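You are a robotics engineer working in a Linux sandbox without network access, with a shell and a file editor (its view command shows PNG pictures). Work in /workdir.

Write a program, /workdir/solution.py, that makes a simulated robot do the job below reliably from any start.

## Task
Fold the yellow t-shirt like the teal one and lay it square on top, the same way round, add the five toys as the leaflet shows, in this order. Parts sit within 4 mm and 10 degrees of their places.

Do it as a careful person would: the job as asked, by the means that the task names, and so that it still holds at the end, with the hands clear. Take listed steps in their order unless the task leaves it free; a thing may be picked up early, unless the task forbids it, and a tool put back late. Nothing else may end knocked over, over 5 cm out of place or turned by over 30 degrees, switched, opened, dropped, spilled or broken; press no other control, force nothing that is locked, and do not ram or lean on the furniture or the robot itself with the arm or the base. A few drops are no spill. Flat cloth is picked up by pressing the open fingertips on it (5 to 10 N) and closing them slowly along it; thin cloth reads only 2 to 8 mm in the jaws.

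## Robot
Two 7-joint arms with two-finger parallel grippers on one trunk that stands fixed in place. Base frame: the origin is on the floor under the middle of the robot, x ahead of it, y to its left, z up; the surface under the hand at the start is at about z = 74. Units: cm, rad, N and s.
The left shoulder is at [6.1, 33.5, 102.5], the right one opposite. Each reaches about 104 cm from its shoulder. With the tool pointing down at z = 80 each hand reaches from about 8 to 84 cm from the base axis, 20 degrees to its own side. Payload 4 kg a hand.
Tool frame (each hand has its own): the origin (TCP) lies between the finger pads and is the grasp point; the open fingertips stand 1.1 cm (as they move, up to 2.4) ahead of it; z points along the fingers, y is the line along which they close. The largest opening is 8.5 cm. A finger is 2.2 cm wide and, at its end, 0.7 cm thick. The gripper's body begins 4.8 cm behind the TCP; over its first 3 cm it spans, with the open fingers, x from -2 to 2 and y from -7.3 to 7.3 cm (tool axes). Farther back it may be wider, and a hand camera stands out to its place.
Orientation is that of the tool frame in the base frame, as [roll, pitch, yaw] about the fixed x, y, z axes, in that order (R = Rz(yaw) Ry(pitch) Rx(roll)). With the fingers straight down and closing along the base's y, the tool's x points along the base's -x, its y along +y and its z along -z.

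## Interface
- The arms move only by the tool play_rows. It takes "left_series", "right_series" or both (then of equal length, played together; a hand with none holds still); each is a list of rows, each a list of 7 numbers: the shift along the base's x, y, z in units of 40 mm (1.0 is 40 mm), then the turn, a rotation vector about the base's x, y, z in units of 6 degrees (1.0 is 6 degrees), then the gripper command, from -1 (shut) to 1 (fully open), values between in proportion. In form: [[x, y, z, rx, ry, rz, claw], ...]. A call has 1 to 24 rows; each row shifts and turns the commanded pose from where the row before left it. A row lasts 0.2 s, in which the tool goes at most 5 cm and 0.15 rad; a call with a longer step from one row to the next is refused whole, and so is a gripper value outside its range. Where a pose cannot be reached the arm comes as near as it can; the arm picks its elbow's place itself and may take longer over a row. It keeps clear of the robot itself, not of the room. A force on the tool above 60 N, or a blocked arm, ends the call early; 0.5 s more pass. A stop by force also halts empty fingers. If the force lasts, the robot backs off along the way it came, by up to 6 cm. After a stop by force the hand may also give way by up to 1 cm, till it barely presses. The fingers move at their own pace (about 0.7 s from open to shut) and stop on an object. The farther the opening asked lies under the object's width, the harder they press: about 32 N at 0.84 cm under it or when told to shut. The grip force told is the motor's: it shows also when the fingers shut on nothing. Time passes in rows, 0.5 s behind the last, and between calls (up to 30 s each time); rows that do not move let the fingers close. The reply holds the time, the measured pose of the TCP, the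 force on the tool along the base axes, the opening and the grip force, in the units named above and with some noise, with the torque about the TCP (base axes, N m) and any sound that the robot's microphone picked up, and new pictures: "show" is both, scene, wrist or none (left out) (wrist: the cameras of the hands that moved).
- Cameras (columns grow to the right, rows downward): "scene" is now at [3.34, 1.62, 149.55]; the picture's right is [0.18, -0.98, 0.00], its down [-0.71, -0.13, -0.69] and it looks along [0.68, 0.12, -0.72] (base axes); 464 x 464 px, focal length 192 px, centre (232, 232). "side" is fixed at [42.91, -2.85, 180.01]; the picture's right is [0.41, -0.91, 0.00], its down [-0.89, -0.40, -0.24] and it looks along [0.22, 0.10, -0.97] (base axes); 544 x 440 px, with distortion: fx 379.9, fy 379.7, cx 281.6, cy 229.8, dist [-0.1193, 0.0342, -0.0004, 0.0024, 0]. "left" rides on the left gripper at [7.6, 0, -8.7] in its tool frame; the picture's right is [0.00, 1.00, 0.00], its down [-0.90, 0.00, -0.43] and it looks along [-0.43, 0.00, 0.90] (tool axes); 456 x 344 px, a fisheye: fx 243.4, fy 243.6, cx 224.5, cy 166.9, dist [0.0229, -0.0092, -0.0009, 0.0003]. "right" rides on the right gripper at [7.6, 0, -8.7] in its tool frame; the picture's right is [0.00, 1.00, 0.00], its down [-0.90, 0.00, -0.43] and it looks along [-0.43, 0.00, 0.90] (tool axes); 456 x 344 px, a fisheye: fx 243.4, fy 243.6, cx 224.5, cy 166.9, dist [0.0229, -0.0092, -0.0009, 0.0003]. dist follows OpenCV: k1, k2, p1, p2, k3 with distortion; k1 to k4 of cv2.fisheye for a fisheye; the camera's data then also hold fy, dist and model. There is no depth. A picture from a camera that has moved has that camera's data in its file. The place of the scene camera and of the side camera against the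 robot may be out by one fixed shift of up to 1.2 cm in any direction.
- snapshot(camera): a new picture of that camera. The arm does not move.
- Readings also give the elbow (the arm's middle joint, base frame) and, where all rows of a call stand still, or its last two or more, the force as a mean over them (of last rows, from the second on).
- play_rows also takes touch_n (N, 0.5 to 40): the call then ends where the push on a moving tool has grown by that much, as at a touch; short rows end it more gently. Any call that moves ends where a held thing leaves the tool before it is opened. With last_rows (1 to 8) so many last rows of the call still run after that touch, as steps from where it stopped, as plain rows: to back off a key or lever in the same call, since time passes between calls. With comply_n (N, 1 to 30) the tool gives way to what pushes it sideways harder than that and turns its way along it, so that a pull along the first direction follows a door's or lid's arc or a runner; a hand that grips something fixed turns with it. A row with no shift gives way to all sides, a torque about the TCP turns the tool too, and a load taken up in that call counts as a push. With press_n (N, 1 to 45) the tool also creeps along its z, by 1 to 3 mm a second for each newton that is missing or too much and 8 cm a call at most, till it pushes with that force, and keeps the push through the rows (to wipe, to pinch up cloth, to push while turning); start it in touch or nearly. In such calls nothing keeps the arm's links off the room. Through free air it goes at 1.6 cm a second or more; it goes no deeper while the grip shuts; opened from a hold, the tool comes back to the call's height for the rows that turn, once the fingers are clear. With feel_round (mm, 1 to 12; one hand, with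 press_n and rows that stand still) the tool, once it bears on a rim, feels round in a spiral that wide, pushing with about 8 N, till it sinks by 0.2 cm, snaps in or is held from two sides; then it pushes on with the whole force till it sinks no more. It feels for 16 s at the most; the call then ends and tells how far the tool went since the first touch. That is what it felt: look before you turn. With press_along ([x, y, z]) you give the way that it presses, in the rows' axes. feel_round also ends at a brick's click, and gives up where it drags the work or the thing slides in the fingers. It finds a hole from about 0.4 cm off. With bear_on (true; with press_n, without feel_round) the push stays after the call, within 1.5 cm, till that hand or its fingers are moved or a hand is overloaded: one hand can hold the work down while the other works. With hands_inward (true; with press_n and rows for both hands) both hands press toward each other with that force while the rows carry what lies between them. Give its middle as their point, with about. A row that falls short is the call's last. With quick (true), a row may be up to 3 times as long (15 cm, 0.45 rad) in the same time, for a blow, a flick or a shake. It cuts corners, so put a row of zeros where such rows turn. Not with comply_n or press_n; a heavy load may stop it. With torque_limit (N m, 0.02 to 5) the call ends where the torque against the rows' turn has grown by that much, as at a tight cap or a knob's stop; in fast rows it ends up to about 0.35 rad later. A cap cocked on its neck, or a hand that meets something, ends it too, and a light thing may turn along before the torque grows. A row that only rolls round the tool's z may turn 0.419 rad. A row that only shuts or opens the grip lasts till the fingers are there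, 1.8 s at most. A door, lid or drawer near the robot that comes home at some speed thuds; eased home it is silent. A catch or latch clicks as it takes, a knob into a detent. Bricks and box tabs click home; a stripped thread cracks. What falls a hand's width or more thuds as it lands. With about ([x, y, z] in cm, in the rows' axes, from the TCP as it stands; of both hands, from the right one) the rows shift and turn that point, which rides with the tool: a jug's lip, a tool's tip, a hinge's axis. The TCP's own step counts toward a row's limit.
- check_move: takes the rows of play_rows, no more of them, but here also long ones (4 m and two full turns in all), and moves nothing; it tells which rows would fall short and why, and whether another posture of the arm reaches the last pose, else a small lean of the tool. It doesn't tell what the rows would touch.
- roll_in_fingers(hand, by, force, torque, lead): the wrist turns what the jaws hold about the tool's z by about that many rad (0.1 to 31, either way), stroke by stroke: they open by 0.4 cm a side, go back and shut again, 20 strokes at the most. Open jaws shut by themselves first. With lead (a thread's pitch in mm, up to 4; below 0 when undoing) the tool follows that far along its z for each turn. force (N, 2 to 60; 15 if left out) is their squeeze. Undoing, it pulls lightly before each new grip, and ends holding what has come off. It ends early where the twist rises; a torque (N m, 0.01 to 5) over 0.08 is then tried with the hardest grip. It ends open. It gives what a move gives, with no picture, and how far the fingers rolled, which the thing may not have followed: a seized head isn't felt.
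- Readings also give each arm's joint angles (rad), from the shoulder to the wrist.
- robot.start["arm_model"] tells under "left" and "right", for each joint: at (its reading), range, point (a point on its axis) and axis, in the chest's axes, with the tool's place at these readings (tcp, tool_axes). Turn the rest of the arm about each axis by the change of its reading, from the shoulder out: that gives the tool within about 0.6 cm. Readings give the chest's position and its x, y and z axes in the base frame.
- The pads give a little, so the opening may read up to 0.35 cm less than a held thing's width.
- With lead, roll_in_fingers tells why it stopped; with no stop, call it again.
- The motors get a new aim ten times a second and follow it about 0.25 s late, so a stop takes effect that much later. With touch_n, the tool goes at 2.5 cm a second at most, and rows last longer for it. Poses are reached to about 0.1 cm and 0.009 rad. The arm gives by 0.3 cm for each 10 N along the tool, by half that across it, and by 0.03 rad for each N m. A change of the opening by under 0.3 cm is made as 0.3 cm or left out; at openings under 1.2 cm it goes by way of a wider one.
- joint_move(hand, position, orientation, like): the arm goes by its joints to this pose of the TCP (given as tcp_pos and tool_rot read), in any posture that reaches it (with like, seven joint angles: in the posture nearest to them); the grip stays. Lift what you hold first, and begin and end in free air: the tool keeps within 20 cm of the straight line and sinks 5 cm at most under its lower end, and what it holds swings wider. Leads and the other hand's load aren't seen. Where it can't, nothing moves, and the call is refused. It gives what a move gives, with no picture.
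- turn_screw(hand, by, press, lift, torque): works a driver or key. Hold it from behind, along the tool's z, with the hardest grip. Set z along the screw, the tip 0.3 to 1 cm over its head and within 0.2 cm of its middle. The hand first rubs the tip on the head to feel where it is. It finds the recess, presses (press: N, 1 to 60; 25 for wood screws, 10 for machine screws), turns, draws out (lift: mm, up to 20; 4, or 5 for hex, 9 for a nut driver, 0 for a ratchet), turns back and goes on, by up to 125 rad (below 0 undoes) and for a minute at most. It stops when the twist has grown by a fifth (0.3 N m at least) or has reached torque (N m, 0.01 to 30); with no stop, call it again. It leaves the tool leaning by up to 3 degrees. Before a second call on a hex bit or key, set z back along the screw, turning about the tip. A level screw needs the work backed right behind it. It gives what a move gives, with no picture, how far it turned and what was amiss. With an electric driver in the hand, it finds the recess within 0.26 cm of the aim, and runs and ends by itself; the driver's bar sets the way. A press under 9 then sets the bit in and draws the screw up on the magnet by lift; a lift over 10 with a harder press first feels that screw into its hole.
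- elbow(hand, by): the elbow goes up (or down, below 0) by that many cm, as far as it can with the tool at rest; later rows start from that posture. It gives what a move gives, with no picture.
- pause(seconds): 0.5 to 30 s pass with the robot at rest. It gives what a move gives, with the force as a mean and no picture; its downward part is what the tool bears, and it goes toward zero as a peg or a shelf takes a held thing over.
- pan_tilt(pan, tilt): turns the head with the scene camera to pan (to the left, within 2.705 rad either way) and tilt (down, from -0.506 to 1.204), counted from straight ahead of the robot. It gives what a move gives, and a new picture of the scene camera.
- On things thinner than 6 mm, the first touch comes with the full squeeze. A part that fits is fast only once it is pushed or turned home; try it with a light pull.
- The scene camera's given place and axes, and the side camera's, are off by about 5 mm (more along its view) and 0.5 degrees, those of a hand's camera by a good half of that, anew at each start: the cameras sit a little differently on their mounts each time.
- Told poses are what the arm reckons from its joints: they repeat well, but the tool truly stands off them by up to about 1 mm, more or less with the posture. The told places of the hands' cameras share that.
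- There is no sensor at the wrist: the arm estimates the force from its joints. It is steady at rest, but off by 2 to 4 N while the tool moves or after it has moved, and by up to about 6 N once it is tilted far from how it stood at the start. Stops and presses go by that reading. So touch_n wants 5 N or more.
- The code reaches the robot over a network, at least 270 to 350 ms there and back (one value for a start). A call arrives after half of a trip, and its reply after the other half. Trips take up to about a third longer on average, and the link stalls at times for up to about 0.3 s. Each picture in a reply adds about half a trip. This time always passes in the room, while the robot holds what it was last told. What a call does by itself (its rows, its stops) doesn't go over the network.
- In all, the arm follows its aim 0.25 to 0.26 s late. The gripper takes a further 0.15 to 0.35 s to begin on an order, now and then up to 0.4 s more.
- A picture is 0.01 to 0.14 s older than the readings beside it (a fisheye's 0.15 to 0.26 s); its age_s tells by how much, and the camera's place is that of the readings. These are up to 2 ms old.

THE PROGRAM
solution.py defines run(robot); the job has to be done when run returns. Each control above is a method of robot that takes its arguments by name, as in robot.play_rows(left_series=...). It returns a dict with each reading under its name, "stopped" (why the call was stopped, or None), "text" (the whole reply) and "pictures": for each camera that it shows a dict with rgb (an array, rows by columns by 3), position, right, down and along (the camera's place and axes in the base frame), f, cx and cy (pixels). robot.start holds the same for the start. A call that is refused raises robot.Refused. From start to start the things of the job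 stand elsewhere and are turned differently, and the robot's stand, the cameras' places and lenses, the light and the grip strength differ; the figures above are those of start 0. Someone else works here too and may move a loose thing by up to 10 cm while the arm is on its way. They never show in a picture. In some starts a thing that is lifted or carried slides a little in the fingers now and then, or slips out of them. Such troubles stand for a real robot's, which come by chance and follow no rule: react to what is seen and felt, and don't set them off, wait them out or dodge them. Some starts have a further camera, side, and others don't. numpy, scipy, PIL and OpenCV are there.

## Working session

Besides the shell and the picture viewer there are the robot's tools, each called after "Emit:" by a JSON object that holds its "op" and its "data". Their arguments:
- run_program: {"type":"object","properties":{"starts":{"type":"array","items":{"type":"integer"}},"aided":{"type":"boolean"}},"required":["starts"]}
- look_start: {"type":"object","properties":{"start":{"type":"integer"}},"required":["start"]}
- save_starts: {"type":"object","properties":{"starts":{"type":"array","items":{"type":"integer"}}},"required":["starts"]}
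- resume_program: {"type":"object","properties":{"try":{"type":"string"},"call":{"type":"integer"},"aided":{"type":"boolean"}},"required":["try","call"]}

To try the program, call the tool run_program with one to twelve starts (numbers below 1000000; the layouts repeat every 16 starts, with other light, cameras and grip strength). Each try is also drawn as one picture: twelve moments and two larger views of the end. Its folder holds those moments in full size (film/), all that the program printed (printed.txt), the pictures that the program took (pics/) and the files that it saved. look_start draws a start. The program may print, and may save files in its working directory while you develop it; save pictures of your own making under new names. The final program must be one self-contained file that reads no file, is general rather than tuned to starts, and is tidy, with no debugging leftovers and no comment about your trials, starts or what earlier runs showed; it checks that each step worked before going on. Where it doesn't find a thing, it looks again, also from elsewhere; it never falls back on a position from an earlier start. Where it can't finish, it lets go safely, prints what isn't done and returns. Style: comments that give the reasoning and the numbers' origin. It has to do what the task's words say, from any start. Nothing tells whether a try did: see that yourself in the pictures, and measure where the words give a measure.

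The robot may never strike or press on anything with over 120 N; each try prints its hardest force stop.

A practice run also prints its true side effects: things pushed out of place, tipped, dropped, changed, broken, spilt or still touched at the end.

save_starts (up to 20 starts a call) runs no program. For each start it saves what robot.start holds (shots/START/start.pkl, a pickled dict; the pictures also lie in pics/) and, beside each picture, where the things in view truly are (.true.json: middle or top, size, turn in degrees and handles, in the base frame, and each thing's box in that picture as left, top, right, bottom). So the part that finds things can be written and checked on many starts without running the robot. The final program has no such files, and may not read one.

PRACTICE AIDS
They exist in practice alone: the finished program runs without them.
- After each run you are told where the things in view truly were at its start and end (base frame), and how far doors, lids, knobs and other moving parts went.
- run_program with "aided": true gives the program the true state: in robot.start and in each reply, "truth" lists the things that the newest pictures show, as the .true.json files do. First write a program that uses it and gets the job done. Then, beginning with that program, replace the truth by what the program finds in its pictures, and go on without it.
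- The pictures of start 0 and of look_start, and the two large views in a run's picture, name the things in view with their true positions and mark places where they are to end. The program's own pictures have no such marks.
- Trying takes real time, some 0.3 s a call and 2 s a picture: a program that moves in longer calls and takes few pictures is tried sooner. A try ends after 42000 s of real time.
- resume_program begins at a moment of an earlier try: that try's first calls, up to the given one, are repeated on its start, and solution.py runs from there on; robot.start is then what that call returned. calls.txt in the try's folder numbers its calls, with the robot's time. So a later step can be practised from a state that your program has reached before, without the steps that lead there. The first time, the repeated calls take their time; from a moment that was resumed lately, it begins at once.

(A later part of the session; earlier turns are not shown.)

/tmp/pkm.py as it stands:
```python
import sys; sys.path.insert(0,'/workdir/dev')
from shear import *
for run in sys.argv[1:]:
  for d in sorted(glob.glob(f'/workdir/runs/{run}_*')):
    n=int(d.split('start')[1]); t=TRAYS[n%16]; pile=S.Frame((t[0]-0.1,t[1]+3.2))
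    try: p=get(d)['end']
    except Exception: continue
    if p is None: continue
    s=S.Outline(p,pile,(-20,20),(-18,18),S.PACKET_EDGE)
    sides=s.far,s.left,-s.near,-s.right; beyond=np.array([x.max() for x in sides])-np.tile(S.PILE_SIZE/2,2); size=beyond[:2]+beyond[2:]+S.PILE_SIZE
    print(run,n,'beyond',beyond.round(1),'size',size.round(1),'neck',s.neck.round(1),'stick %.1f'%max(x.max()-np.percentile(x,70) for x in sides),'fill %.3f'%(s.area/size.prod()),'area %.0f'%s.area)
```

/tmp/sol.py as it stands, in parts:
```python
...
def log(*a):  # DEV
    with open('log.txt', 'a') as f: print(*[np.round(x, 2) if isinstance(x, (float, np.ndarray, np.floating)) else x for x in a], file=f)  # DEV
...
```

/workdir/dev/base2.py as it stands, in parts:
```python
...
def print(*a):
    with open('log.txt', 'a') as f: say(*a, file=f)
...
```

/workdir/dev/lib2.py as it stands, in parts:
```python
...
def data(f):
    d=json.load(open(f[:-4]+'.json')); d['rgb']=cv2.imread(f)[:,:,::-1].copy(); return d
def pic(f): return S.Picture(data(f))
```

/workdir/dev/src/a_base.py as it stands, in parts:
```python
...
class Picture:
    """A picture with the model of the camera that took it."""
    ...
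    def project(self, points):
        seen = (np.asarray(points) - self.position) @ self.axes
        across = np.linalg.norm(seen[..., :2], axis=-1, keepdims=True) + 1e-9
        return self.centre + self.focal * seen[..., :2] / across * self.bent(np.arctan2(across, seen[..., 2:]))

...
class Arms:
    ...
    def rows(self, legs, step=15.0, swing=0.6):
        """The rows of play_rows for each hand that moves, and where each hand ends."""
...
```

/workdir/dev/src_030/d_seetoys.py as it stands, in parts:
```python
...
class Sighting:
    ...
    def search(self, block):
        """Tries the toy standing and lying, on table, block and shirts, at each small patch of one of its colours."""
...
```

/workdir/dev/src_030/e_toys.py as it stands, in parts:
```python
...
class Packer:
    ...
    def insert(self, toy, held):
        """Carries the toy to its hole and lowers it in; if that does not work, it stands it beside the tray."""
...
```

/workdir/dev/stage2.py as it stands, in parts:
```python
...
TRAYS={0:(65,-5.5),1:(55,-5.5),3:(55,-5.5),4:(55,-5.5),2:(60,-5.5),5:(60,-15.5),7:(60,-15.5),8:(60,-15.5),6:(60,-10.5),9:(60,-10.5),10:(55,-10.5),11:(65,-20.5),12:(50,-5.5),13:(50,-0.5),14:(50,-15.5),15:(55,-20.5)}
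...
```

```bash
cd /workdir
python3 /tmp/pkm.py 034; python3 dev/stage2.py 034 end 4; cat dev/src/d_seetoys.py
```

```text
034 273 beyond [0.7 0.1 0.6 0.4] size [24.2 19.4] neck [ 9.9 -0. ] stick 1.4 fill 0.867 area 407
034 274 beyond [ 0.9  0.1 -0.4 -0.4] size [23.4 18.6] neck [10.9  1. ] stick 0.8 fill 0.910 area 396
034 275 beyond [-0.1  0.9  0.4 -1.4] size [23.2 18.4] neck [9.2 1.2] stick 1.4 fill 0.916 area 391
034 276 beyond [ 0.3  0.3  1.  -0.4] size [24.2 18.8] neck [10.1 -0.2] stick 1.2 fill 0.887 area 403
034 278 beyond [ 0.3  0.3 -0.8 -0.2] size [22.4 19. ] neck [10.4  1. ] stick 0.8 fill 0.891 area 379
034 281 beyond [ 0.1  0.1 -0.4 -0.4] size [22.6 18.6] neck [ 9.7 -0.8] stick 1.2 fill 0.906 area 381
034 282 beyond [ 0.5  0.3 -0.2  0.6] size [23.2 19.8] neck [10.2 -0.4] stick 1.2 fill 0.846 area 389
034 283 beyond [0.5 1.3 0.6 1. ] size [24.  21.2] neck [9.9 1.8] stick 1.6 fill 0.838 area 426
034 284 beyond [-0.7  0.1 -0.  -0.2] size [22.2 18.8] neck [8.8 0.8] stick 1.2 fill 0.872 area 364
034 285 beyond [-0.5 -0.1  1.2  1.8] size [23.6 20.6] neck [8.6 0.2] stick 1.8 fill 0.825 area 401
034 286 beyond [ 0.3  0.1 -0.2  1.2] size [23.  20.2] neck [10.   0.4] stick 1.2 fill 0.863 area 401
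034 287 beyond [-1.1 -0.5  0.8  0.2] size [22.6 18.6] neck [ 8.8 -0.8] stick 1.0 fill 0.923 area 388


# ---------------------------------------------------------------- seeing the toys and their holes

Pose = namedtuple('Pose', 'foot axis')      # the middle of a toy's foot, and the direction from there to its top
CAP = 1.4
CIRCLE = np.array([[np.cos(a), np.sin(a), 0] for a in np.radians(np.arange(0, 360, 10))])


class Toy(namedtuple('Toy', 'name width top_width height body cap hole')):
    """A round toy: its sizes, the colours of its body and its cap, and where along the block its hole is."""

    def middle(self, pose):
        return pose.foot + pose.axis * self.height / 2

    def rings(self, pose, heights):
        """Circles round the toy at these heights over its foot."""
        radii = np.interp(heights, [0, self.height], [self.width, self.top_width]) / 2
        circle = CIRCLE @ upright_to(pose.axis).T
        return np.array([pose.foot + h * pose.axis + r * circle for h, r in zip(heights, radii)])

    def distance(self, pose, points):
        """From its surface; under 0 inside it."""
        along = (points - self.middle(pose)) @ pose.axis
        across = np.linalg.norm(points - self.middle(pose) - along[..., None] * pose.axis, axis=-1)
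        return np.maximum(across - self.width / 2, np.abs(along) - self.height / 2)


# In the leaflet's order. Its view from above has them in a row along the block, and each hole fits only its toy.
TOYS = [Toy('bubble bottle', 3.2, 3.2, 9.2, 'blue', 'white', -11.2),
        Toy('kaleidoscope', 2.9, 2.9, 10.5, 'purple', 'yellow', -5.6),
        Toy('dough tub', 4.0, 4.0, 6.6, 'yellow', 'red', 0.0),
        Toy('chalk', 2.5, 2.2, 9.0, 'green', 'green', 5.6),
        Toy('bead tube', 3.5, 3.5, 7.8, 'orange', 'white', 11.2)]
# The block's frame has its origin under the middle hole.
BLOCK = mirrored([(-14.1, 2.9), (14.1, 2.9)])
BLOCK_TOP, HOLE_FLOOR, HOLE_PLAY = 2.9, 0.4, 0.1
BLOCK_FROM_PILE = (0.1, -15.4)
SHIRTS_TOP = 6.4


def upright_to(axis):
    """An orientation whose z is the axis and whose y is level."""
    return turned('z', np.degrees(np.arctan2(axis[1], axis[0]))) @ turned('y', np.degrees(np.arccos(np.clip(axis[2], -1, 1))))


def maximise(score, steps):
    """The best sum of multiples of the steps, by a simplex search from zero."""
    simplex = np.vstack([np.zeros(len(steps)), np.eye(len(steps))]) - 0.25
    result = optimize.minimize(lambda x: -score(x @ steps), simplex[0], method='Nelder-Mead',
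                               options={'initial_simplex': simplex, 'xatol': 0.03, 'fatol': np.inf})
    return result.x @ steps


def find_block(picture, near):
    """The block's frame by its white top, good to a few mm."""
    plan = Plan(near, (-27, 27), (-15, 15), BLOCK_TOP, 0.25)
    return plan.fit(plan.evidence([picture], ['white'], ['pink', 'table']), BLOCK, range(-15, 16, 3))[0]


def fit_holes(picture, block, toys, free):
    """The block's frame by the rims of these toys' holes, and their contrast (0.4 to 0.8 where they fit).

    free tells how many of u, v, yaw and height are fitted.
    """
    grey = picture.rgb.mean(axis=2)
    top = np.median(sample(grey, picture.project([block(toy.hole, 0, BLOCK_TOP) + CIRCLE * 2.5 for toy in toys])))
    # Squared, the step from the white top to a hole's grey wall outweighs that from the wall to its dark floor.
    white = np.float32(np.minimum(grey / (top + 0.01), 1.2)) ** 2

    def placed(change):
        frame = Frame(block(*change[:2]), block.yaw + change[2])
        frame.origin[2] += change[3]
        return frame

    def contrast(change, image):
        rims = picture.project([placed(change)(toy.hole, 0, BLOCK_TOP) + CIRCLE * (toy.width / 2 + HOLE_PLAY) for toy in toys])
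        outward = unit(rims - rims.mean(axis=1, keepdims=True))
        return np.mean(sample(image, rims + outward) - sample(image, rims - outward))

    change = np.zeros(4)
    for blur in (4, 2, 0.5):
        image = cv2.GaussianBlur(white, (0, 0), blur)
        change += maximise(lambda more: contrast(change + more, image), np.diag([0.2, 0.2, 1.0, 0.4])[:free])
    return placed(change), contrast(change, white)


def camera_error(pictures, blocks):
    """A hand camera's error of place turns with the hand and the block does not: views from three sides part the two."""
    unknowns = np.vstack([np.hstack([picture.axes, np.eye(3)[:, :2]]) for picture in pictures])
    seen = np.concatenate([block.origin - TABLE * UP for block in blocks])
    return np.linalg.lstsq(unknowns, seen, rcond=None)[0][:3]


class Sighting:
    """What some pictures say about the pose of one toy, by the colours inside and around its outline."""

    def __init__(self, toy, pictures):
        self.toy, self.views = toy, []
        for picture in pictures:
            body, cap = picture.colour(toy.body), picture.colour(toy.cap)
            # Black is print, or a finger that hides what is behind it: it counts neither way.
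            lit = np.max([np.clip((picture.hsv[..., 2] - 0.2) / 0.08, 0, 1), body, cap], axis=0)
            self.views.append((picture, body, cap, lit))

    def tally(self, pose):
        """For the body, the cap and a margin round both: the pixels of the toy's colour there, and all that count."""
        rings = self.toy.rings(pose, [0, self.toy.height - CAP, self.toy.height])
        total = np.zeros((3, 2))
        for picture, body, cap, lit in self.views:
            pixels = picture.project(rings)
            low = np.clip(np.int32(pixels.min(axis=(0, 1))) - 5, 0, None)
            high = np.clip(np.int32(pixels.max(axis=(0, 1))) + 6, 0, lit.shape[::-1])
            if (high > low).all():
                window = np.s_[low[1]:high[1], low[0]:high[0]]
                lower, upper = (hull_mask(part - low, lit[window].shape) for part in (pixels[:2], pixels[1:]))
                whole = np.maximum(lower, upper)
                # Whichever of the two is on the camera's side hides the other.
                top = upper if (picture.position - rings[1, 0]) @ pose.axis > 0 else whole - lower
                parts = (whole - top, body), (top, cap), (cv2.dilate(whole, np.ones((9, 9))) - whole, body)
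                total += [[np.vdot(part, colour[window]), np.vdot(part, lit[window])] for part, colour in parts]
        return total.T

    def cover(self, pose):
        """Pixels of the right colour inside the outline, less those of a wrong one."""
        right, counted = self.tally(pose)
        return np.sum(2 * right[:2] - counted[:2])

    def likeness(self, pose):
        """From 0.45 (a white cap in shade) to 0.9 where the toy is; near 0 where only one of its two colours shows."""
        right, counted = self.tally(pose)
        body, cap, margin = right / (counted + 30)
        return np.sqrt(body * cap) - margin

    def fit(self, pose, shifts, turns=()):
        """The best pose near this one, free to shift along and to turn about the given axes."""
        def nudged(change):
            axis = Rotation.from_rotvec(change[3:]).apply(pose.axis)
            return Pose(self.toy.middle(pose) + change[:3] - axis * self.toy.height / 2, axis)

        steps = [[*(0.7 * shift), 0, 0, 0] for shift in shifts] + [[0, 0, 0, *(0.15 * turn)] for turn in turns]
        return nudged(maximise(lambda change: self.cover(nudged(change)), np.array(steps)))

    def fit_freely(self, pose):
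        """The best pose near this one. What stands or lies on the table is then fitted as such, which is more exact."""
        pose = self.fit(pose, np.eye(3), upright_to(pose.axis).T[:2])
        middle = self.toy.middle(pose)
        if pose.axis[2] > 0.96 and pose.foot[2] < TABLE + 1.5:
            return self.fit(Pose(np.append(middle[:2], TABLE), UP), np.eye(3)[:2])
        if abs(pose.axis[2]) < 0.2 and middle[2] < TABLE + self.toy.width / 2 + 1:
            axis = unit(pose.axis * [1, 1, 0])
            foot = np.append(middle[:2], TABLE + self.toy.width / 2) - axis * self.toy.height / 2
            return self.fit(Pose(foot, axis), np.eye(3)[:2], [UP])
        return pose

    def search(self, block):
        """Tries the toy standing and lying, on table, block and shirts, at each small patch of one of its colours."""
        def possible(pose):
            lowest = self.toy.rings(pose, [0, self.toy.height])[..., 2].min() - TABLE
            u, v, _ = block.local(self.toy.middle(pose))
            # Farther off lie things of the next table that have the same colours. The shirt's print is as green as chalk.
            return -1 < lowest < 8 and max(abs(u), abs(v)) < 40 and (self.toy.body != 'green' or v < 10)

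        guesses = []
        for picture, body, cap, _ in self.views:
            for colour, along in ((body, (self.toy.height - CAP) / 2), (cap, self.toy.height - CAP / 2)):
                _, _, stats, centres = cv2.connectedComponentsWithStats(np.uint8(colour > 0.5))
                sizes = stats[:, cv2.CC_STAT_AREA]
                for pixel, level in product(centres[(sizes > 40) & (sizes < 3000)], TABLE + np.array([0, BLOCK_TOP, SHIRTS_TOP])):
                    guesses.append(Pose(picture.meet(pixel, level + along) - along * UP, UP))
                    lying = picture.meet(pixel, level + self.toy.width / 2)
                    guesses += [Pose(lying - along * axis, axis) for axis in CIRCLE[::3]]
        poses = map(self.fit_freely, sorted(filter(possible, guesses), key=self.likeness)[-6:])
        return max((pose for pose in poses if possible(pose) and self.likeness(pose) > 0.35), key=self.likeness, default=None)


def is_seated(toy, block, pictures):
    """Do body and cap both show where the part of a seated toy over the block must be?"""
    stub = toy._replace(height=toy.height + HOLE_FLOOR - BLOCK_TOP)
    right, counted = Sighting(stub, pictures).tally(Pose(block(toy.hole, 0, BLOCK_TOP), UP))
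    body, cap, _ = right / (counted + 30)
    if cap > 0.45 or body > 0.1: log('  seated', toy.name, right / (counted + 30))  # DEV
    return body > 0.15 and cap > 0.5        # print and glare take up to two thirds of the little that shows of the body


def hull_mask(pixels, shape):
    hull = cv2.convexHull(np.int32(pixels.reshape(-1, 2) * 16))
    return np.float32(cv2.fillConvexPoly(np.zeros(shape, np.uint8), hull, 255, cv2.LINE_AA, shift=4)) / 255
```

View /workdir/view/end.png

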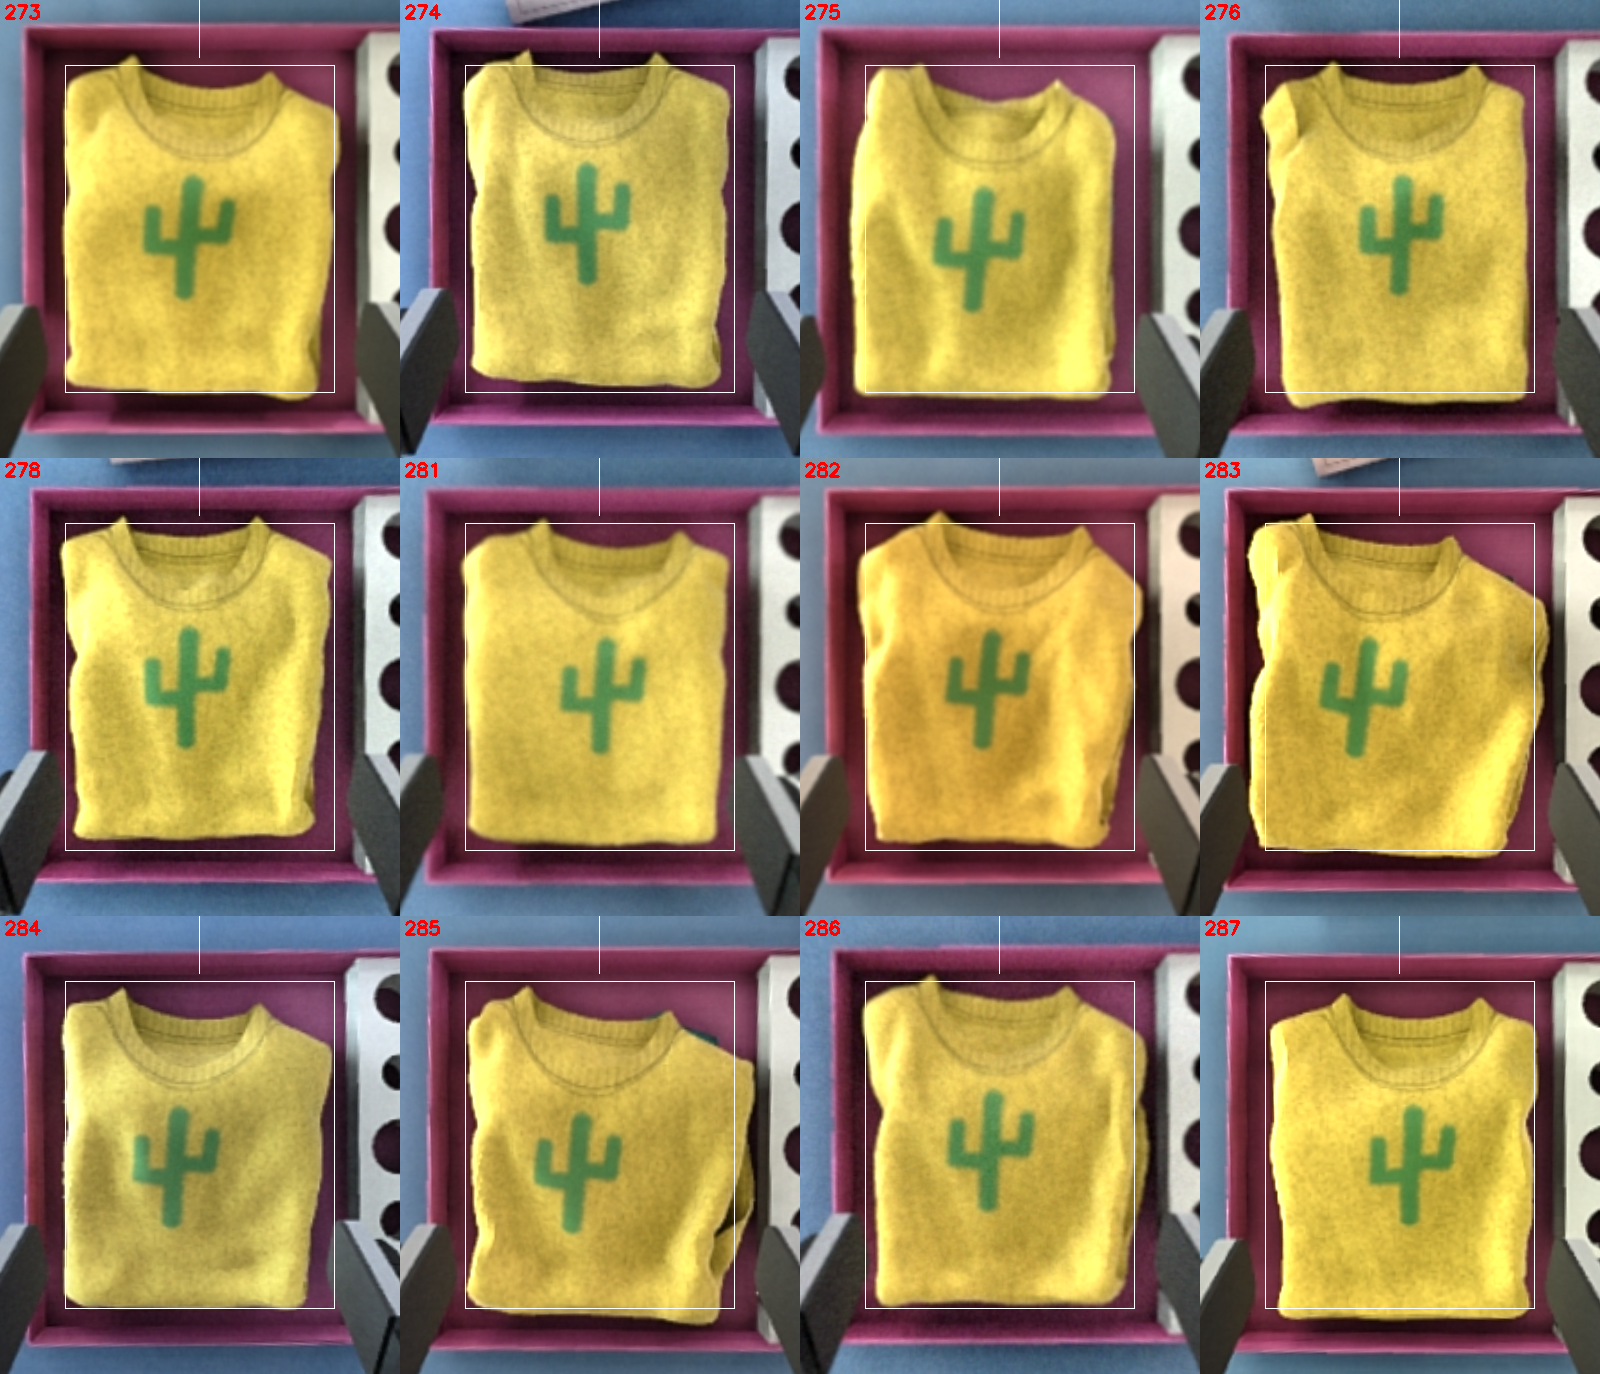

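```bash
cd /workdir; python3 - <<'EOF'
import glob,cv2,numpy as np,os
fs=sorted(glob.glob('runs/034_start282/pics/*.png')); print([os.path.basename(f) for f in fs])
rs=[f for f in fs if f.endswith('right.png')]
sel=rs[-8:-4]+[rs[1],rs[0]]+[[f for f in fs if f.endswith('left.png')][i] for i in (1,4)]
ims=[]
for f in sel:
    im=cv2.imread(f); cv2.putText(im,os.path.basename(f),(4,18),0,0.6,(0,0,255),2); ims.append(im)
cv2.imwrite('view/r1.png',np.vstack([np.hstack(ims[:4]),np.hstack(ims[4:8])]))
EOF
cat dev/colstat.py | head -60; cat dev/lib2.py
```

```text
['000_left.png', '000_right.png', '000_scene.png', '000_side.png', '007_right.png', '011_left.png', '016_left.png', '017_right.png', '028_left.png', '033_left.png', '040_left.png', '041_right.png', '056_left.png', '060_right.png', '065_left.png', '066_right.png', '085_right.png', '089_right.png', '092_right.png', '096_right.png', '099_right.png', '103_right.png', '106_right.png', '111_right.png', '117_right.png', '121_right.png', '128_right.png', '131_right.png', '135_right.png', '139_right.png', '146_right.png', '149_right.png', '156_right.png', '159_right.png', '163_right.png', '166_right.png', '169_right.png', '173_right.png', '176_right.png', '179_right.png']
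import sys; sys.path.insert(0,'dev')
from cam import *
import glob,re
TOYS={'bubble bottle':(3.2,9.2),'kaleidoscope':(2.9,10.5),'dough tub':(4.0,6.6),'sidewalk chalk':(2.5,9.0),'bead tube':(3.5,7.8)}
def samp(p,P):
    u,v=project(p,np.array(P,float).reshape(-1,3)); ok=(u>5)&(u<p['rgb'].shape[1]-5)&(v>5)&(v<190)
    if ok.mean()<0.6: return None
    return np.median(p['rgb'][v[ok].astype(int),u[ok].astype(int)],0)
def hsv(c):
    h=cv2.cvtColor(np.float32([[c]])/255,cv2.COLOR_RGB2HSV)[0,0]; return f'{h[0]:3.0f}/{h[1]:.2f}/{h[2]:.2f}'
for d in sorted(glob.glob('runs/006_*')):
    acc={}
    for f in sorted(glob.glob(d+'/s0[1-7]*right.pkl')):
        D=pickle.load(open(f,'rb')); p=D['pic']; T={t['name']:t for t in D['truth']}
        def add(k,P):
            c=samp(p,P)
            if c is not None: acc.setdefault(k,[]).append(c)
        tr=np.array(T['gift tray']['centre']) if 'gift tray' in T else None
        if tr is not None:
            add('table',[[tr[0]+x,tr[1]-17.5,74] for x in range(-10,15)])
            add('block',[[tr[0]-8.4+5.6*i,tr[1]-12.3,77.3] for i in range(4)])
            add('teal',[[tr[0]+x,tr[1]-4,76.5] for x in range(-8,8)])
            add('pink',[[tr[0]+x,tr[1]-8,74.4] for x in range(-8,12)])
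        for n,(dd,h) in TOYS.items():
            if n not in T: continue
            c=np.array(T[n]['centre']); a=np.array(p['position'])-c; 
            add(n[:4]+'C',[[c[0]+x,c[1]+y,74+h] for x in (-.5,0,.5) for y in (-.5,0,.5)])
            if np.hypot(*a[:2])>12:
                a[2]=0; a/=np.linalg.norm(a); add(n[:4]+'B',[[*(c+a*dd/2)[:2],74+z] for z in np.linspace(.4,h*.6,15)])
    print(d[9:],' '.join(f'{k}={hsv(np.median(v,0))}' for k,v in sorted(acc.items())))
import sys,json,glob,cv2,numpy as np
sys.path.insert(0,'/workdir')
import solution as S
def data(f):
    d=json.load(open(f[:-4]+'.json')); d['rgb']=cv2.imread(f)[:,:,::-1].copy(); return d
def pic(f): return S.Picture(data(f))
```

View /workdir/view/r1.png

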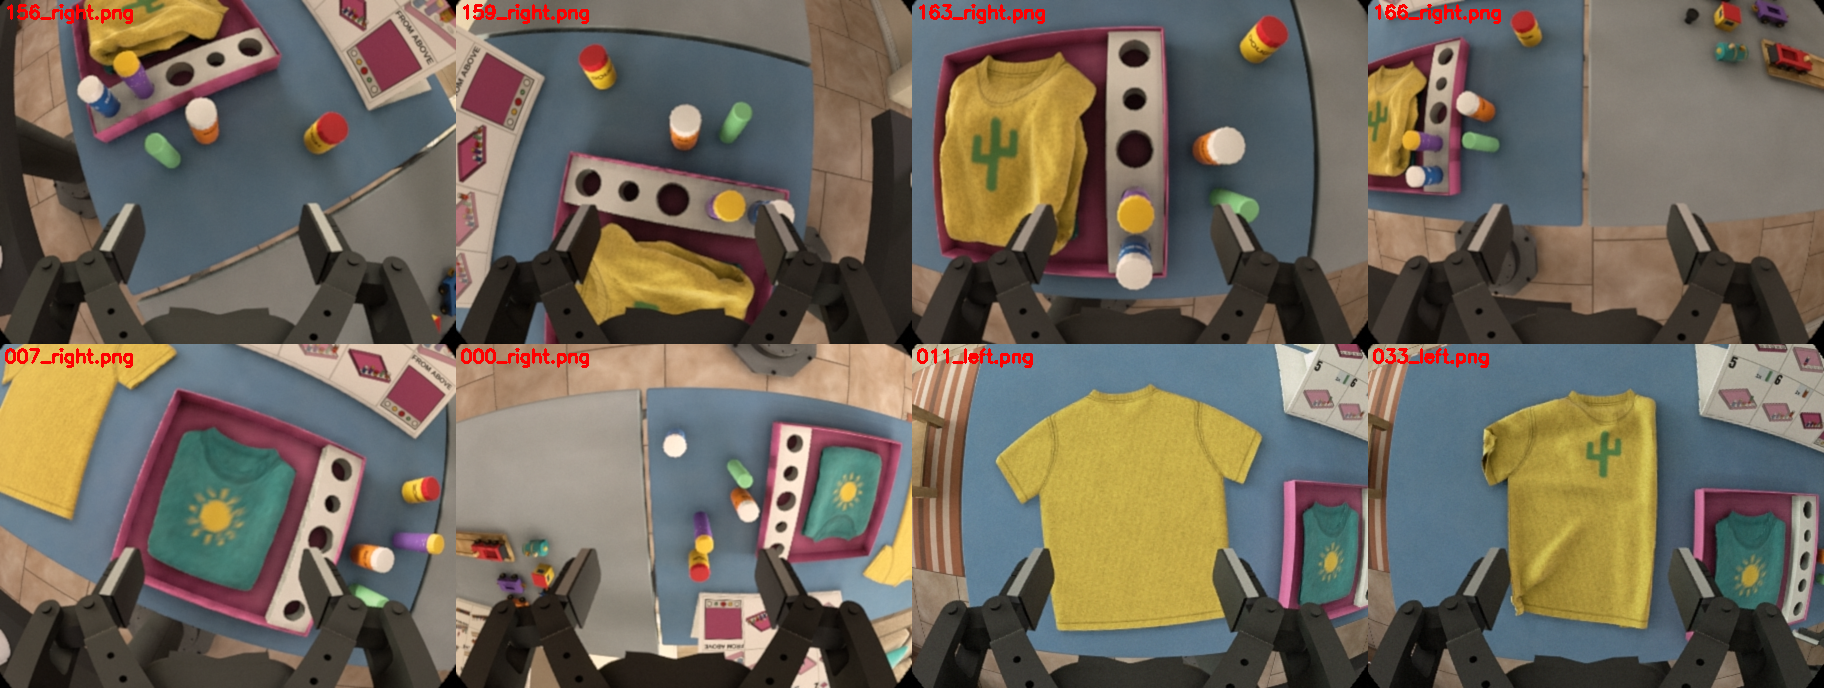

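Emit:
{"op": "save_starts", "data": {"starts": [5000,5001,5002,5003,5004,5005,5006,5007,5008,5009,5010,5011,5012,5013,5014,5015,5016,5017,5018,5019]}}

```text
shots/5000: start.pkl, pics/000_scene.true.json, pics/000_right.true.json, pics/000_left.true.json, pics/000_side.true.json
shots/5001: start.pkl, pics/000_scene.true.json, pics/000_right.true.json, pics/000_left.true.json, pics/000_side.true.json
shots/5002: start.pkl, pics/000_scene.true.json, pics/000_right.true.json, pics/000_left.true.json, pics/000_side.true.json
shots/5003: start.pkl, pics/000_scene.true.json, pics/000_right.true.json, pics/000_left.true.json, pics/000_side.true.json
shots/5004: start.pkl, pics/000_scene.true.json, pics/000_right.true.json, pics/000_left.true.json, pics/000_side.true.json
shots/5005: start.pkl, pics/000_scene.true.json, pics/000_right.true.json, pics/000_left.true.json, pics/000_side.true.json
shots/5006: start.pkl, pics/000_scene.true.json, pics/000_right.true.json, pics/000_left.true.json, pics/000_side.true.json
shots/5007: start.pkl, pics/000_scene.true.json, pics/000_right.true.json, pics/000_left.true.json, pics/000_side.true.json
shots/5008: start.pkl, pics/000_scene.true.json, pics/000_right.true.json, pics/000_left.true.json, pics/000_side.true.json
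shots/5009: start.pkl, pics/000_scene.true.json, pics/000_right.true.json, pics/000_left.true.json, pics/000_side.true.json
shots/5010: start.pkl, pics/000_scene.true.json, pics/000_right.true.json, pics/000_left.true.json, pics/000_side.true.json
shots/5011: start.pkl, pics/000_scene.true.json, pics/000_right.true.json, pics/000_left.true.json, pics/000_side.true.json
shots/5012: start.pkl, pics/000_scene.true.json, pics/000_right.true.json, pics/000_left.true.json, pics/000_side.true.json
shots/5013: start.pkl, pics/000_scene.true.json, pics/000_right.true.json, pics/000_left.true.json, pics/000_side.true.json
shots/5014: start.pkl, pics/000_scene.true.json, pics/000_right.true.json, pics/000_left.true.json, pics/000_side.true.json
shots/5015: start.pkl, pics/000_scene.true.json, pics/000_right.true.json, pics/000_left.true.json, pics/000_side.true.json
shots/5016: start.pkl, pics/000_scene.true.json, pics/000_right.true.json, pics/000_left.true.json, pics/000_side.true.json
shots/5017: start.pkl, pics/000_scene.true.json, pics/000_right.true.json, pics/000_left.true.json, pics/000_side.true.json
shots/5018: start.pkl, pics/000_scene.true.json, pics/000_right.true.json, pics/000_left.true.json, pics/000_side.true.json
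shots/5019: start.pkl, pics/000_scene.true.json, pics/000_right.true.json, pics/000_left.true.json, pics/000_side.true.json
```

```bash
cd /workdir; ls shots | tr '\n' ' '; python3 - <<'EOF'
import sys; sys.path.insert(0,'dev')
from lib2 import *
p=pic('runs/034_start282/pics/163_right.png')
for name,(x,y) in dict(cap=(223,213),purple=(222,191),white=(308,147),block=(222,122),table=(330,100),shirt=(120,120),palm=(225,325),finger=(100,290),dough=(345,48),chalk=(330,208),orange=(287,147)).items():
    print(name,p.hsv[y,x].round(2),(p.rgb[y-2:y+3,x-2:x+3].mean((0,1))*255).round())
EOF
```

```text
0 1 10 11 12 13 14 15 2 3 4 5 5000 5001 5002 5003 5004 5005 5006 5007 5008 5009 5010 5011 5012 5013 5014 5015 5016 5017 5018 5019 6 7 8 9 cap [40.97  0.83  0.82] [208. 154.  37.]
purple [3.025e+02 2.900e-01 4.300e-01] [113.  81. 108.]
white [31.84  0.18  0.85] [216. 198. 178.]
block [32.32  0.21  0.68] [175. 158. 138.]
table [198.85   0.21   0.34] [69. 81. 87.]
shirt [43.98  0.63  0.85] [214. 177.  78.]
palm [32.77  0.27  0.19] [49. 43. 36.]
finger [36.83  0.21  0.24] [59. 54. 47.]
dough [40.7   0.89  0.59] [174. 130.  30.]
chalk [105.55   0.36   0.62] [120. 164. 106.]
orange [25.43  0.81  0.62] [152.  80.  28.]
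```

```bash
cd /workdir; cat > /tmp/wb.py <<'EOF'
import sys,os,re; sys.path.insert(0,'/workdir/dev')
from stage2 import *
np.set_printoptions(precision=3,suppress=True,linewidth=200)
ds={}
for d in glob.glob('/workdir/shots/*')+sorted(glob.glob('/workdir/runs/*')):
    n=int(re.findall(r'\d+$',d)[0])
    if os.path.exists(d+'/pics/000_right.png') and 'resume' not in d and n not in ds and not re.search(r'/0(2[2-8]|31)_',d): ds[n]=d
out=[]
def med(p,P):
    px=p.project(np.array(P)); ok=(px[:,0]>3)&(px[:,0]<452)&(px[:,1]>3)&(px[:,1]<195)
    return np.median(RAW[np.int32(px[ok,1]),np.int32(px[ok,0])],0) if ok.sum()>=2 else np.full(3,np.nan)
for n,d in sorted(ds.items()):
    t=TRAYS[n%16]; D=data(d+'/pics/000_right.png'); p=S.Picture(D); RAW=np.float32(D['rgb'])
    palm=RAW[322:340,190:260].reshape(-1,3).mean(0)
    white=med(p,[[t[0]+u,t[1]-12.2+v,76.9] for u in (-8.4,-2.9,3.2,8.2) for v in (-.5,0,.5)])
    table=med(p,[[t[0]+u,t[1]+v,74] for u in range(-16,16,2) for v in range(-36,-17,2)])
    out.append([n,*palm,*white,*table])
A=np.array(out); np.save('/tmp/wb.npy',A); print(len(A),'starts')
lg=lambda c:np.log(c[:,[0,2]]/c[:,[1]])
P,W,T=lg(A[:,1:4]),lg(A[:,4:7]),lg(A[:,7:10]); ok=~np.isnan(W+T).any(1); print(ok.sum(),'palm G',np.percentile(A[:,2],[0,10,50,90,100]),'white G',np.nanpercentile(A[:,5],[0,10,50,90,100]))
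for name,X in (('palm',P),('white',W),('table',T)): print(name,'mean',np.nanmean(X,0),'sd',np.nanstd(X,0),'min',np.nanmin(X,0),'max',np.nanmax(X,0))
for name,X in (('white',W),('table',T)):
    for c in (0,1):
        k=np.polyfit(P[ok,c],X[ok,c],1); r=X[ok,c]-np.polyval(k,P[ok,c]); print(name,'RB'[c],'fit',k,'resid sd %.3f max %.3f'%(r.std(),abs(r).max()))
for i in np.argsort(P[:,0]-P[:,1])[[0,1,2,3,-4,-3,-2,-1]]: print(int(A[i,0]),A[i,1:].round(),P[i],W[i],T[i])
EOF
python3 /tmp/wb.py
```

```text
112 starts
108 palm G [ 17.294  22.1    28.174  71.554 129.174] white G [171.   187.95 212.5  237.65 255.  ]
palm mean [ 0.043 -0.076] sd [0.06  0.072] min [-0.175 -0.26 ] max [0.214 0.147]
white mean [-0.015 -0.011] sd [0.032 0.032] min [-0.12  -0.096] max [0.094 0.065]
table mean [-0.259  0.193] sd [0.044 0.043] min [-0.383  0.087] max [-0.144  0.276]
white R fit [ 0.411 -0.032] resid sd 0.021 max 0.121
white B fit [0.373 0.016] resid sd 0.017 max 0.052
table R fit [ 0.473 -0.279] resid sd 0.033 max 0.141
table B fit [0.486 0.23 ] resid sd 0.024 max 0.072
208 [ 43.  51.  59. 199. 213. 217.  76. 102. 130.] [-0.175  0.147] [-0.068  0.019] [-0.299  0.234]
5011 [ 27.  29.  30. 208. 217. 226.  73.  97. 126.] [-0.065  0.039] [-0.042  0.041] [-0.284  0.266]
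257 [ 64.  65.  70. 210. 227. 240.  70.  99. 126.] [-0.009  0.075] [-0.078  0.056] [-0.347  0.237]
227 [ 33.  33.  35. 232. 238. 246.  83. 107. 140.] [-0.007  0.055] [-0.026  0.035] [-0.254  0.269]
123 [ 27.  22.  18. 228. 218. 208.  84. 101. 118.] [ 0.179 -0.199] [ 0.045 -0.052] [-0.184  0.156]
119 [ 29.  25.  19. 232. 226. 213.  84. 107. 118.] [ 0.137 -0.26 ] [ 0.028 -0.057] [-0.236  0.098]
240 [ 34.  27.  22.  nan  nan  nan 103. 119. 137.] [ 0.214 -0.195] [nan nan] [-0.144  0.141]
282 [ 39.  32.  25. 252. 230. 208.  99. 116. 126.] [ 0.208 -0.253] [ 0.094 -0.096] [-0.158  0.087]
```

```bash
cd /workdir; cat > /tmp/wb2.py <<'EOF'
import sys,os,re; sys.path.insert(0,'/workdir/dev')
from stage2 import *
np.set_printoptions(precision=2,suppress=True,linewidth=200)
lin=lambda c:np.where(c<0.04045,c/12.92,((c+0.055)/1.055)**2.4)
lg=lambda c:np.log(c[[0,2]]/c[1])
R=[]
for d in sorted(glob.glob('/workdir/runs/03[04]_*')+glob.glob('/workdir/runs/019_*')):
    n=int(d.split('start')[1]); t=TRAYS[n%16]; rows=[]
    for f in sorted(glob.glob(d+'/pics/*right.png')):
        D=data(f); p=S.Picture(D); raw=np.float32(D['rgb'])/255
        h,s,v=cv2.split(cv2.cvtColor(cv2.GaussianBlur(raw,(0,0),0.7),cv2.COLOR_RGB2HSV))
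        palm=lin(raw[322:340,190:260].reshape(-1,3).mean(0))
        m=(abs(h-212)<25)&(s>0.15)&(v>0.25)
        table=lin(np.median(raw[m],0)) if m.sum()>500 else np.full(3,np.nan)
        px=p.project(np.array([[t[0]+u,t[1]-12.2+w,76.9] for u in (-8.4,-2.9,3.2,8.2) for w in (-2,-1,0,1,2)])); ok=(px[:,0]>3)&(px[:,0]<452)&(px[:,1]>3)&(px[:,1]<195)
        c=raw[np.int32(px[ok,1]),np.int32(px[ok,0])]; c=c[(c.min(1)>0.45)&(c.max(1)<0.99)&(c.min(1)/(c.max(1)+1e-6)>0.7)]
        white=lin(np.median(c,0)) if len(c)>=6 else np.full(3,np.nan)
        rows.append([*lg(palm),*lg(table),*lg(white),m.sum()/1000])
    A=np.array(rows); R.append(A)
    print(n,len(A),'med',np.nanmedian(A,0)[:6],'sd',np.nanstd(A,0)[:6],'minpx',A[:,6].min())
M=np.array([np.nanmedian(A,0) for A in R]); ALL=np.vstack([np.hstack([A,np.tile(np.nanmedian(A,0)[4:6],(len(A),1))]) for A in R])
print('white sd between',M[:,4:6].std(0))
for name,k in (('palm',0),('table',2)):
    r=ALL[:,k:k+2]-ALL[:,7:9]; print(name,'offset',np.nanmean(r,0),'resid sd',np.nanstd(r,0),'pct',np.nanpercentile(r-np.nanmean(r,0),[0,1,99,100],axis=0).T)
r=(ALL[:,0:2]+ALL[:,2:4])/2-ALL[:,7:9]; print('both',np.nanmean(r,0),np.nanstd(r,0),np.nanpercentile(r-np.nanmean(r,0),[0,1,99,100],axis=0).T)
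EOF
python3 /tmp/wb2.py 2>&1 | grep -v Warn
```

```text
208 44 med [-0.07  0.05 -0.71  0.5  -0.15  0.03] sd [0.19 0.29 0.02 0.03 0.02 0.01] minpx 35.369
209 43 med [ 0.09 -0.1  -0.49  0.38  0.05 -0.14] sd [0.05 0.04 0.01 0.01 0.02 0.03] minpx 32.706
210 43 med [ 0.06 -0.18 -0.57  0.35 -0.02 -0.17] sd [0.12 0.22 0.03 0.01 0.01 0.03] minpx 30.19
212 43 med [-0.06 -0.1  -0.64  0.36 -0.1  -0.1 ] sd [0.04 0.03 0.02 0.02 0.02 0.05] minpx 32.568
213 7 med [ 0.01 -0.   -0.58  0.51 -0.03  0.03] sd [0.08 0.06 0.02 0.02 0.   0.  ] minpx 31.896
214 49 med [ 0.14 -0.13 -0.55  0.43  0.01 -0.09] sd [0.15 0.25 0.03 0.02 0.02 0.03] minpx 30.221
217 43 med [ 0.01 -0.01 -0.52  0.41  0.07 -0.1 ] sd [0.03 0.03 0.02 0.02 0.03 0.03] minpx 34.976
218 43 med [-0.07 -0.02 -0.66  0.47 -0.02 -0.04] sd [0.06 0.04 0.03 0.02 0.02 0.02] minpx 31.16
219 43 med [-0.08  0.04 -0.68  0.48 -0.1  -0.03] sd [0.05 0.04 0.02 0.01 0.02 0.02] minpx 25.431
220 43 med [-0.05 -0.02 -0.6   0.42 -0.04 -0.1 ] sd [0.17 0.3  0.02 0.02 0.03 0.03] minpx 22.571
221 43 med [-0.08 -0.06 -0.71  0.42 -0.06 -0.11] sd [0.04 0.03 0.05 0.02 0.02 0.03] minpx 28.963
223 43 med [-0.1   0.1  -0.71  0.53 -0.08  0.04] sd [0.07 0.03 0.05 0.03 0.02 0.01] minpx 30.974
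256 43 med [-0.09 -0.02 -0.61  0.45 -0.06 -0.04] sd [0.12 0.25 0.02 0.01 0.02 0.03] minpx 26.674
257 43 med [-0.13  0.11 -0.81  0.58 -0.15  0.12] sd [0.17 0.24 0.05 0.04 0.02 0.02] minpx 44.876
258 49 med [ 0.1  -0.19 -0.59  0.42  0.02 -0.12] sd [0.21 0.43 0.03 0.01 0.02 0.03] minpx 29.351
259 43 med [-0.17  0.13 -0.86  0.6  -0.26  0.11] sd [0.15 0.26 0.05 0.04 0.02 0.02] minpx 39.313
260 3 med [ 0.06 -0.19 -0.47  0.32  0.11 -0.14] sd [0.07 0.05 0.02 0.02 0.01 0.01] minpx 30.616
261 47 med [ 0.07 -0.06 -0.5   0.41  0.04 -0.07] sd [0.05 0.03 0.02 0.02 0.02 0.03] minpx 32.775
263 48 med [-0.04  0.02 -0.64  0.46 -0.06 -0.05] sd [0.05 0.04 0.02 0.01 0.02 0.03] minpx 25.94
264 43 med [-0.04  0.02 -0.62  0.52 -0.05 -0.02] sd [0.05 0.06 0.02 0.02 0.03 0.03] minpx 21.606
266 43 med [ 0.18 -0.1  -0.44  0.35  0.11 -0.15] sd [0.06 0.03 0.02 0.02 0.02 0.02] minpx 32.636
267 43 med [-0.09  0.07 -0.61  0.5  -0.07  0.01] sd [0.04 0.04 0.02 0.02 0.02 0.03] minpx 28.171
268 4 med [-0.17 -0.02 -0.66  0.46 -0.09 -0.02] sd [0.06 0.04 0.03 0.01 0.   0.  ] minpx 22.268
269 3 med [ 0.02 -0.1  -0.48  0.36  0.04 -0.09] sd [0.05 0.06 0.03 0.02 0.   0.01] minpx 28.992
273 44 med [ 0.12 -0.26 -0.56  0.29  0.   -0.2 ] sd [0.2  0.42 0.02 0.02 0.01 0.02] minpx 31.637
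274 54 med [-0.09  0.17 -0.73  0.56 -0.1   0.06] sd [0.05 0.03 0.1  0.07 0.02 0.02] minpx 32.364
275 43 med [ 0.08 -0.25 -0.62  0.39 -0.06 -0.12] sd [0.2  0.52 0.02 0.02 0.02 0.03] minpx 37.684
276 43 med [-0.03 -0.08 -0.63  0.37 -0.03 -0.11] sd [0.09 0.15 0.03 0.02 0.02 0.03] minpx 31.345
278 43 med [-0.07  0.03 -0.75  0.48 -0.1  -0.05] sd [0.05 0.03 0.04 0.01 0.02 0.03] minpx 28.492
281 43 med [-0.   -0.07 -0.61  0.41 -0.03 -0.1 ] sd [0.05 0.02 0.03 0.02 0.02 0.02] minpx 31.929
282 30 med [ 0.24 -0.3  -0.35  0.2   0.21 -0.3 ] sd [0.05 0.03 0.02 0.02 0.01 0.03] minpx 27.912
283 43 med [ 0.13 -0.24 -0.52  0.28  0.05 -0.18] sd [0.1  0.15 0.03 0.01 0.02 0.02] minpx 19.449
284 43 med [-0.1   0.11 -0.68  0.51 -0.09  0.05] sd [0.05 0.03 0.02 0.04 0.02 0.03] minpx 29.558
285 43 med [ 0.05 -0.1  -0.53  0.39  0.   -0.1 ] sd [0.09 0.12 0.03 0.01 0.02 0.04] minpx 31.169
286 43 med [ 0.02 -0.01 -0.59  0.44 -0.01 -0.08] sd [0.06 0.04 0.03 0.02 0.01 0.03] minpx 29.111
287 43 med [-0.06 -0.28 -0.63  0.29 -0.03 -0.22] sd [0.16 0.2  0.03 0.02 0.01 0.02] minpx 28.912
white sd between [0.08 0.09]
palm offset [-0.  0.] resid sd [0.11 0.21] pct [[-0.48 -0.35  0.23  0.82]
 [-1.24 -1.04  0.37  0.47]]
table offset [-0.58  0.5 ] resid sd [0.05 0.03] pct [[-0.48 -0.12  0.09  0.14]
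 [-0.31 -0.11  0.06  0.08]]
both [-0.29  0.25] [0.07 0.11] [[-0.26 -0.2   0.13  0.42]
 [-0.62 -0.52  0.19  0.26]]
```

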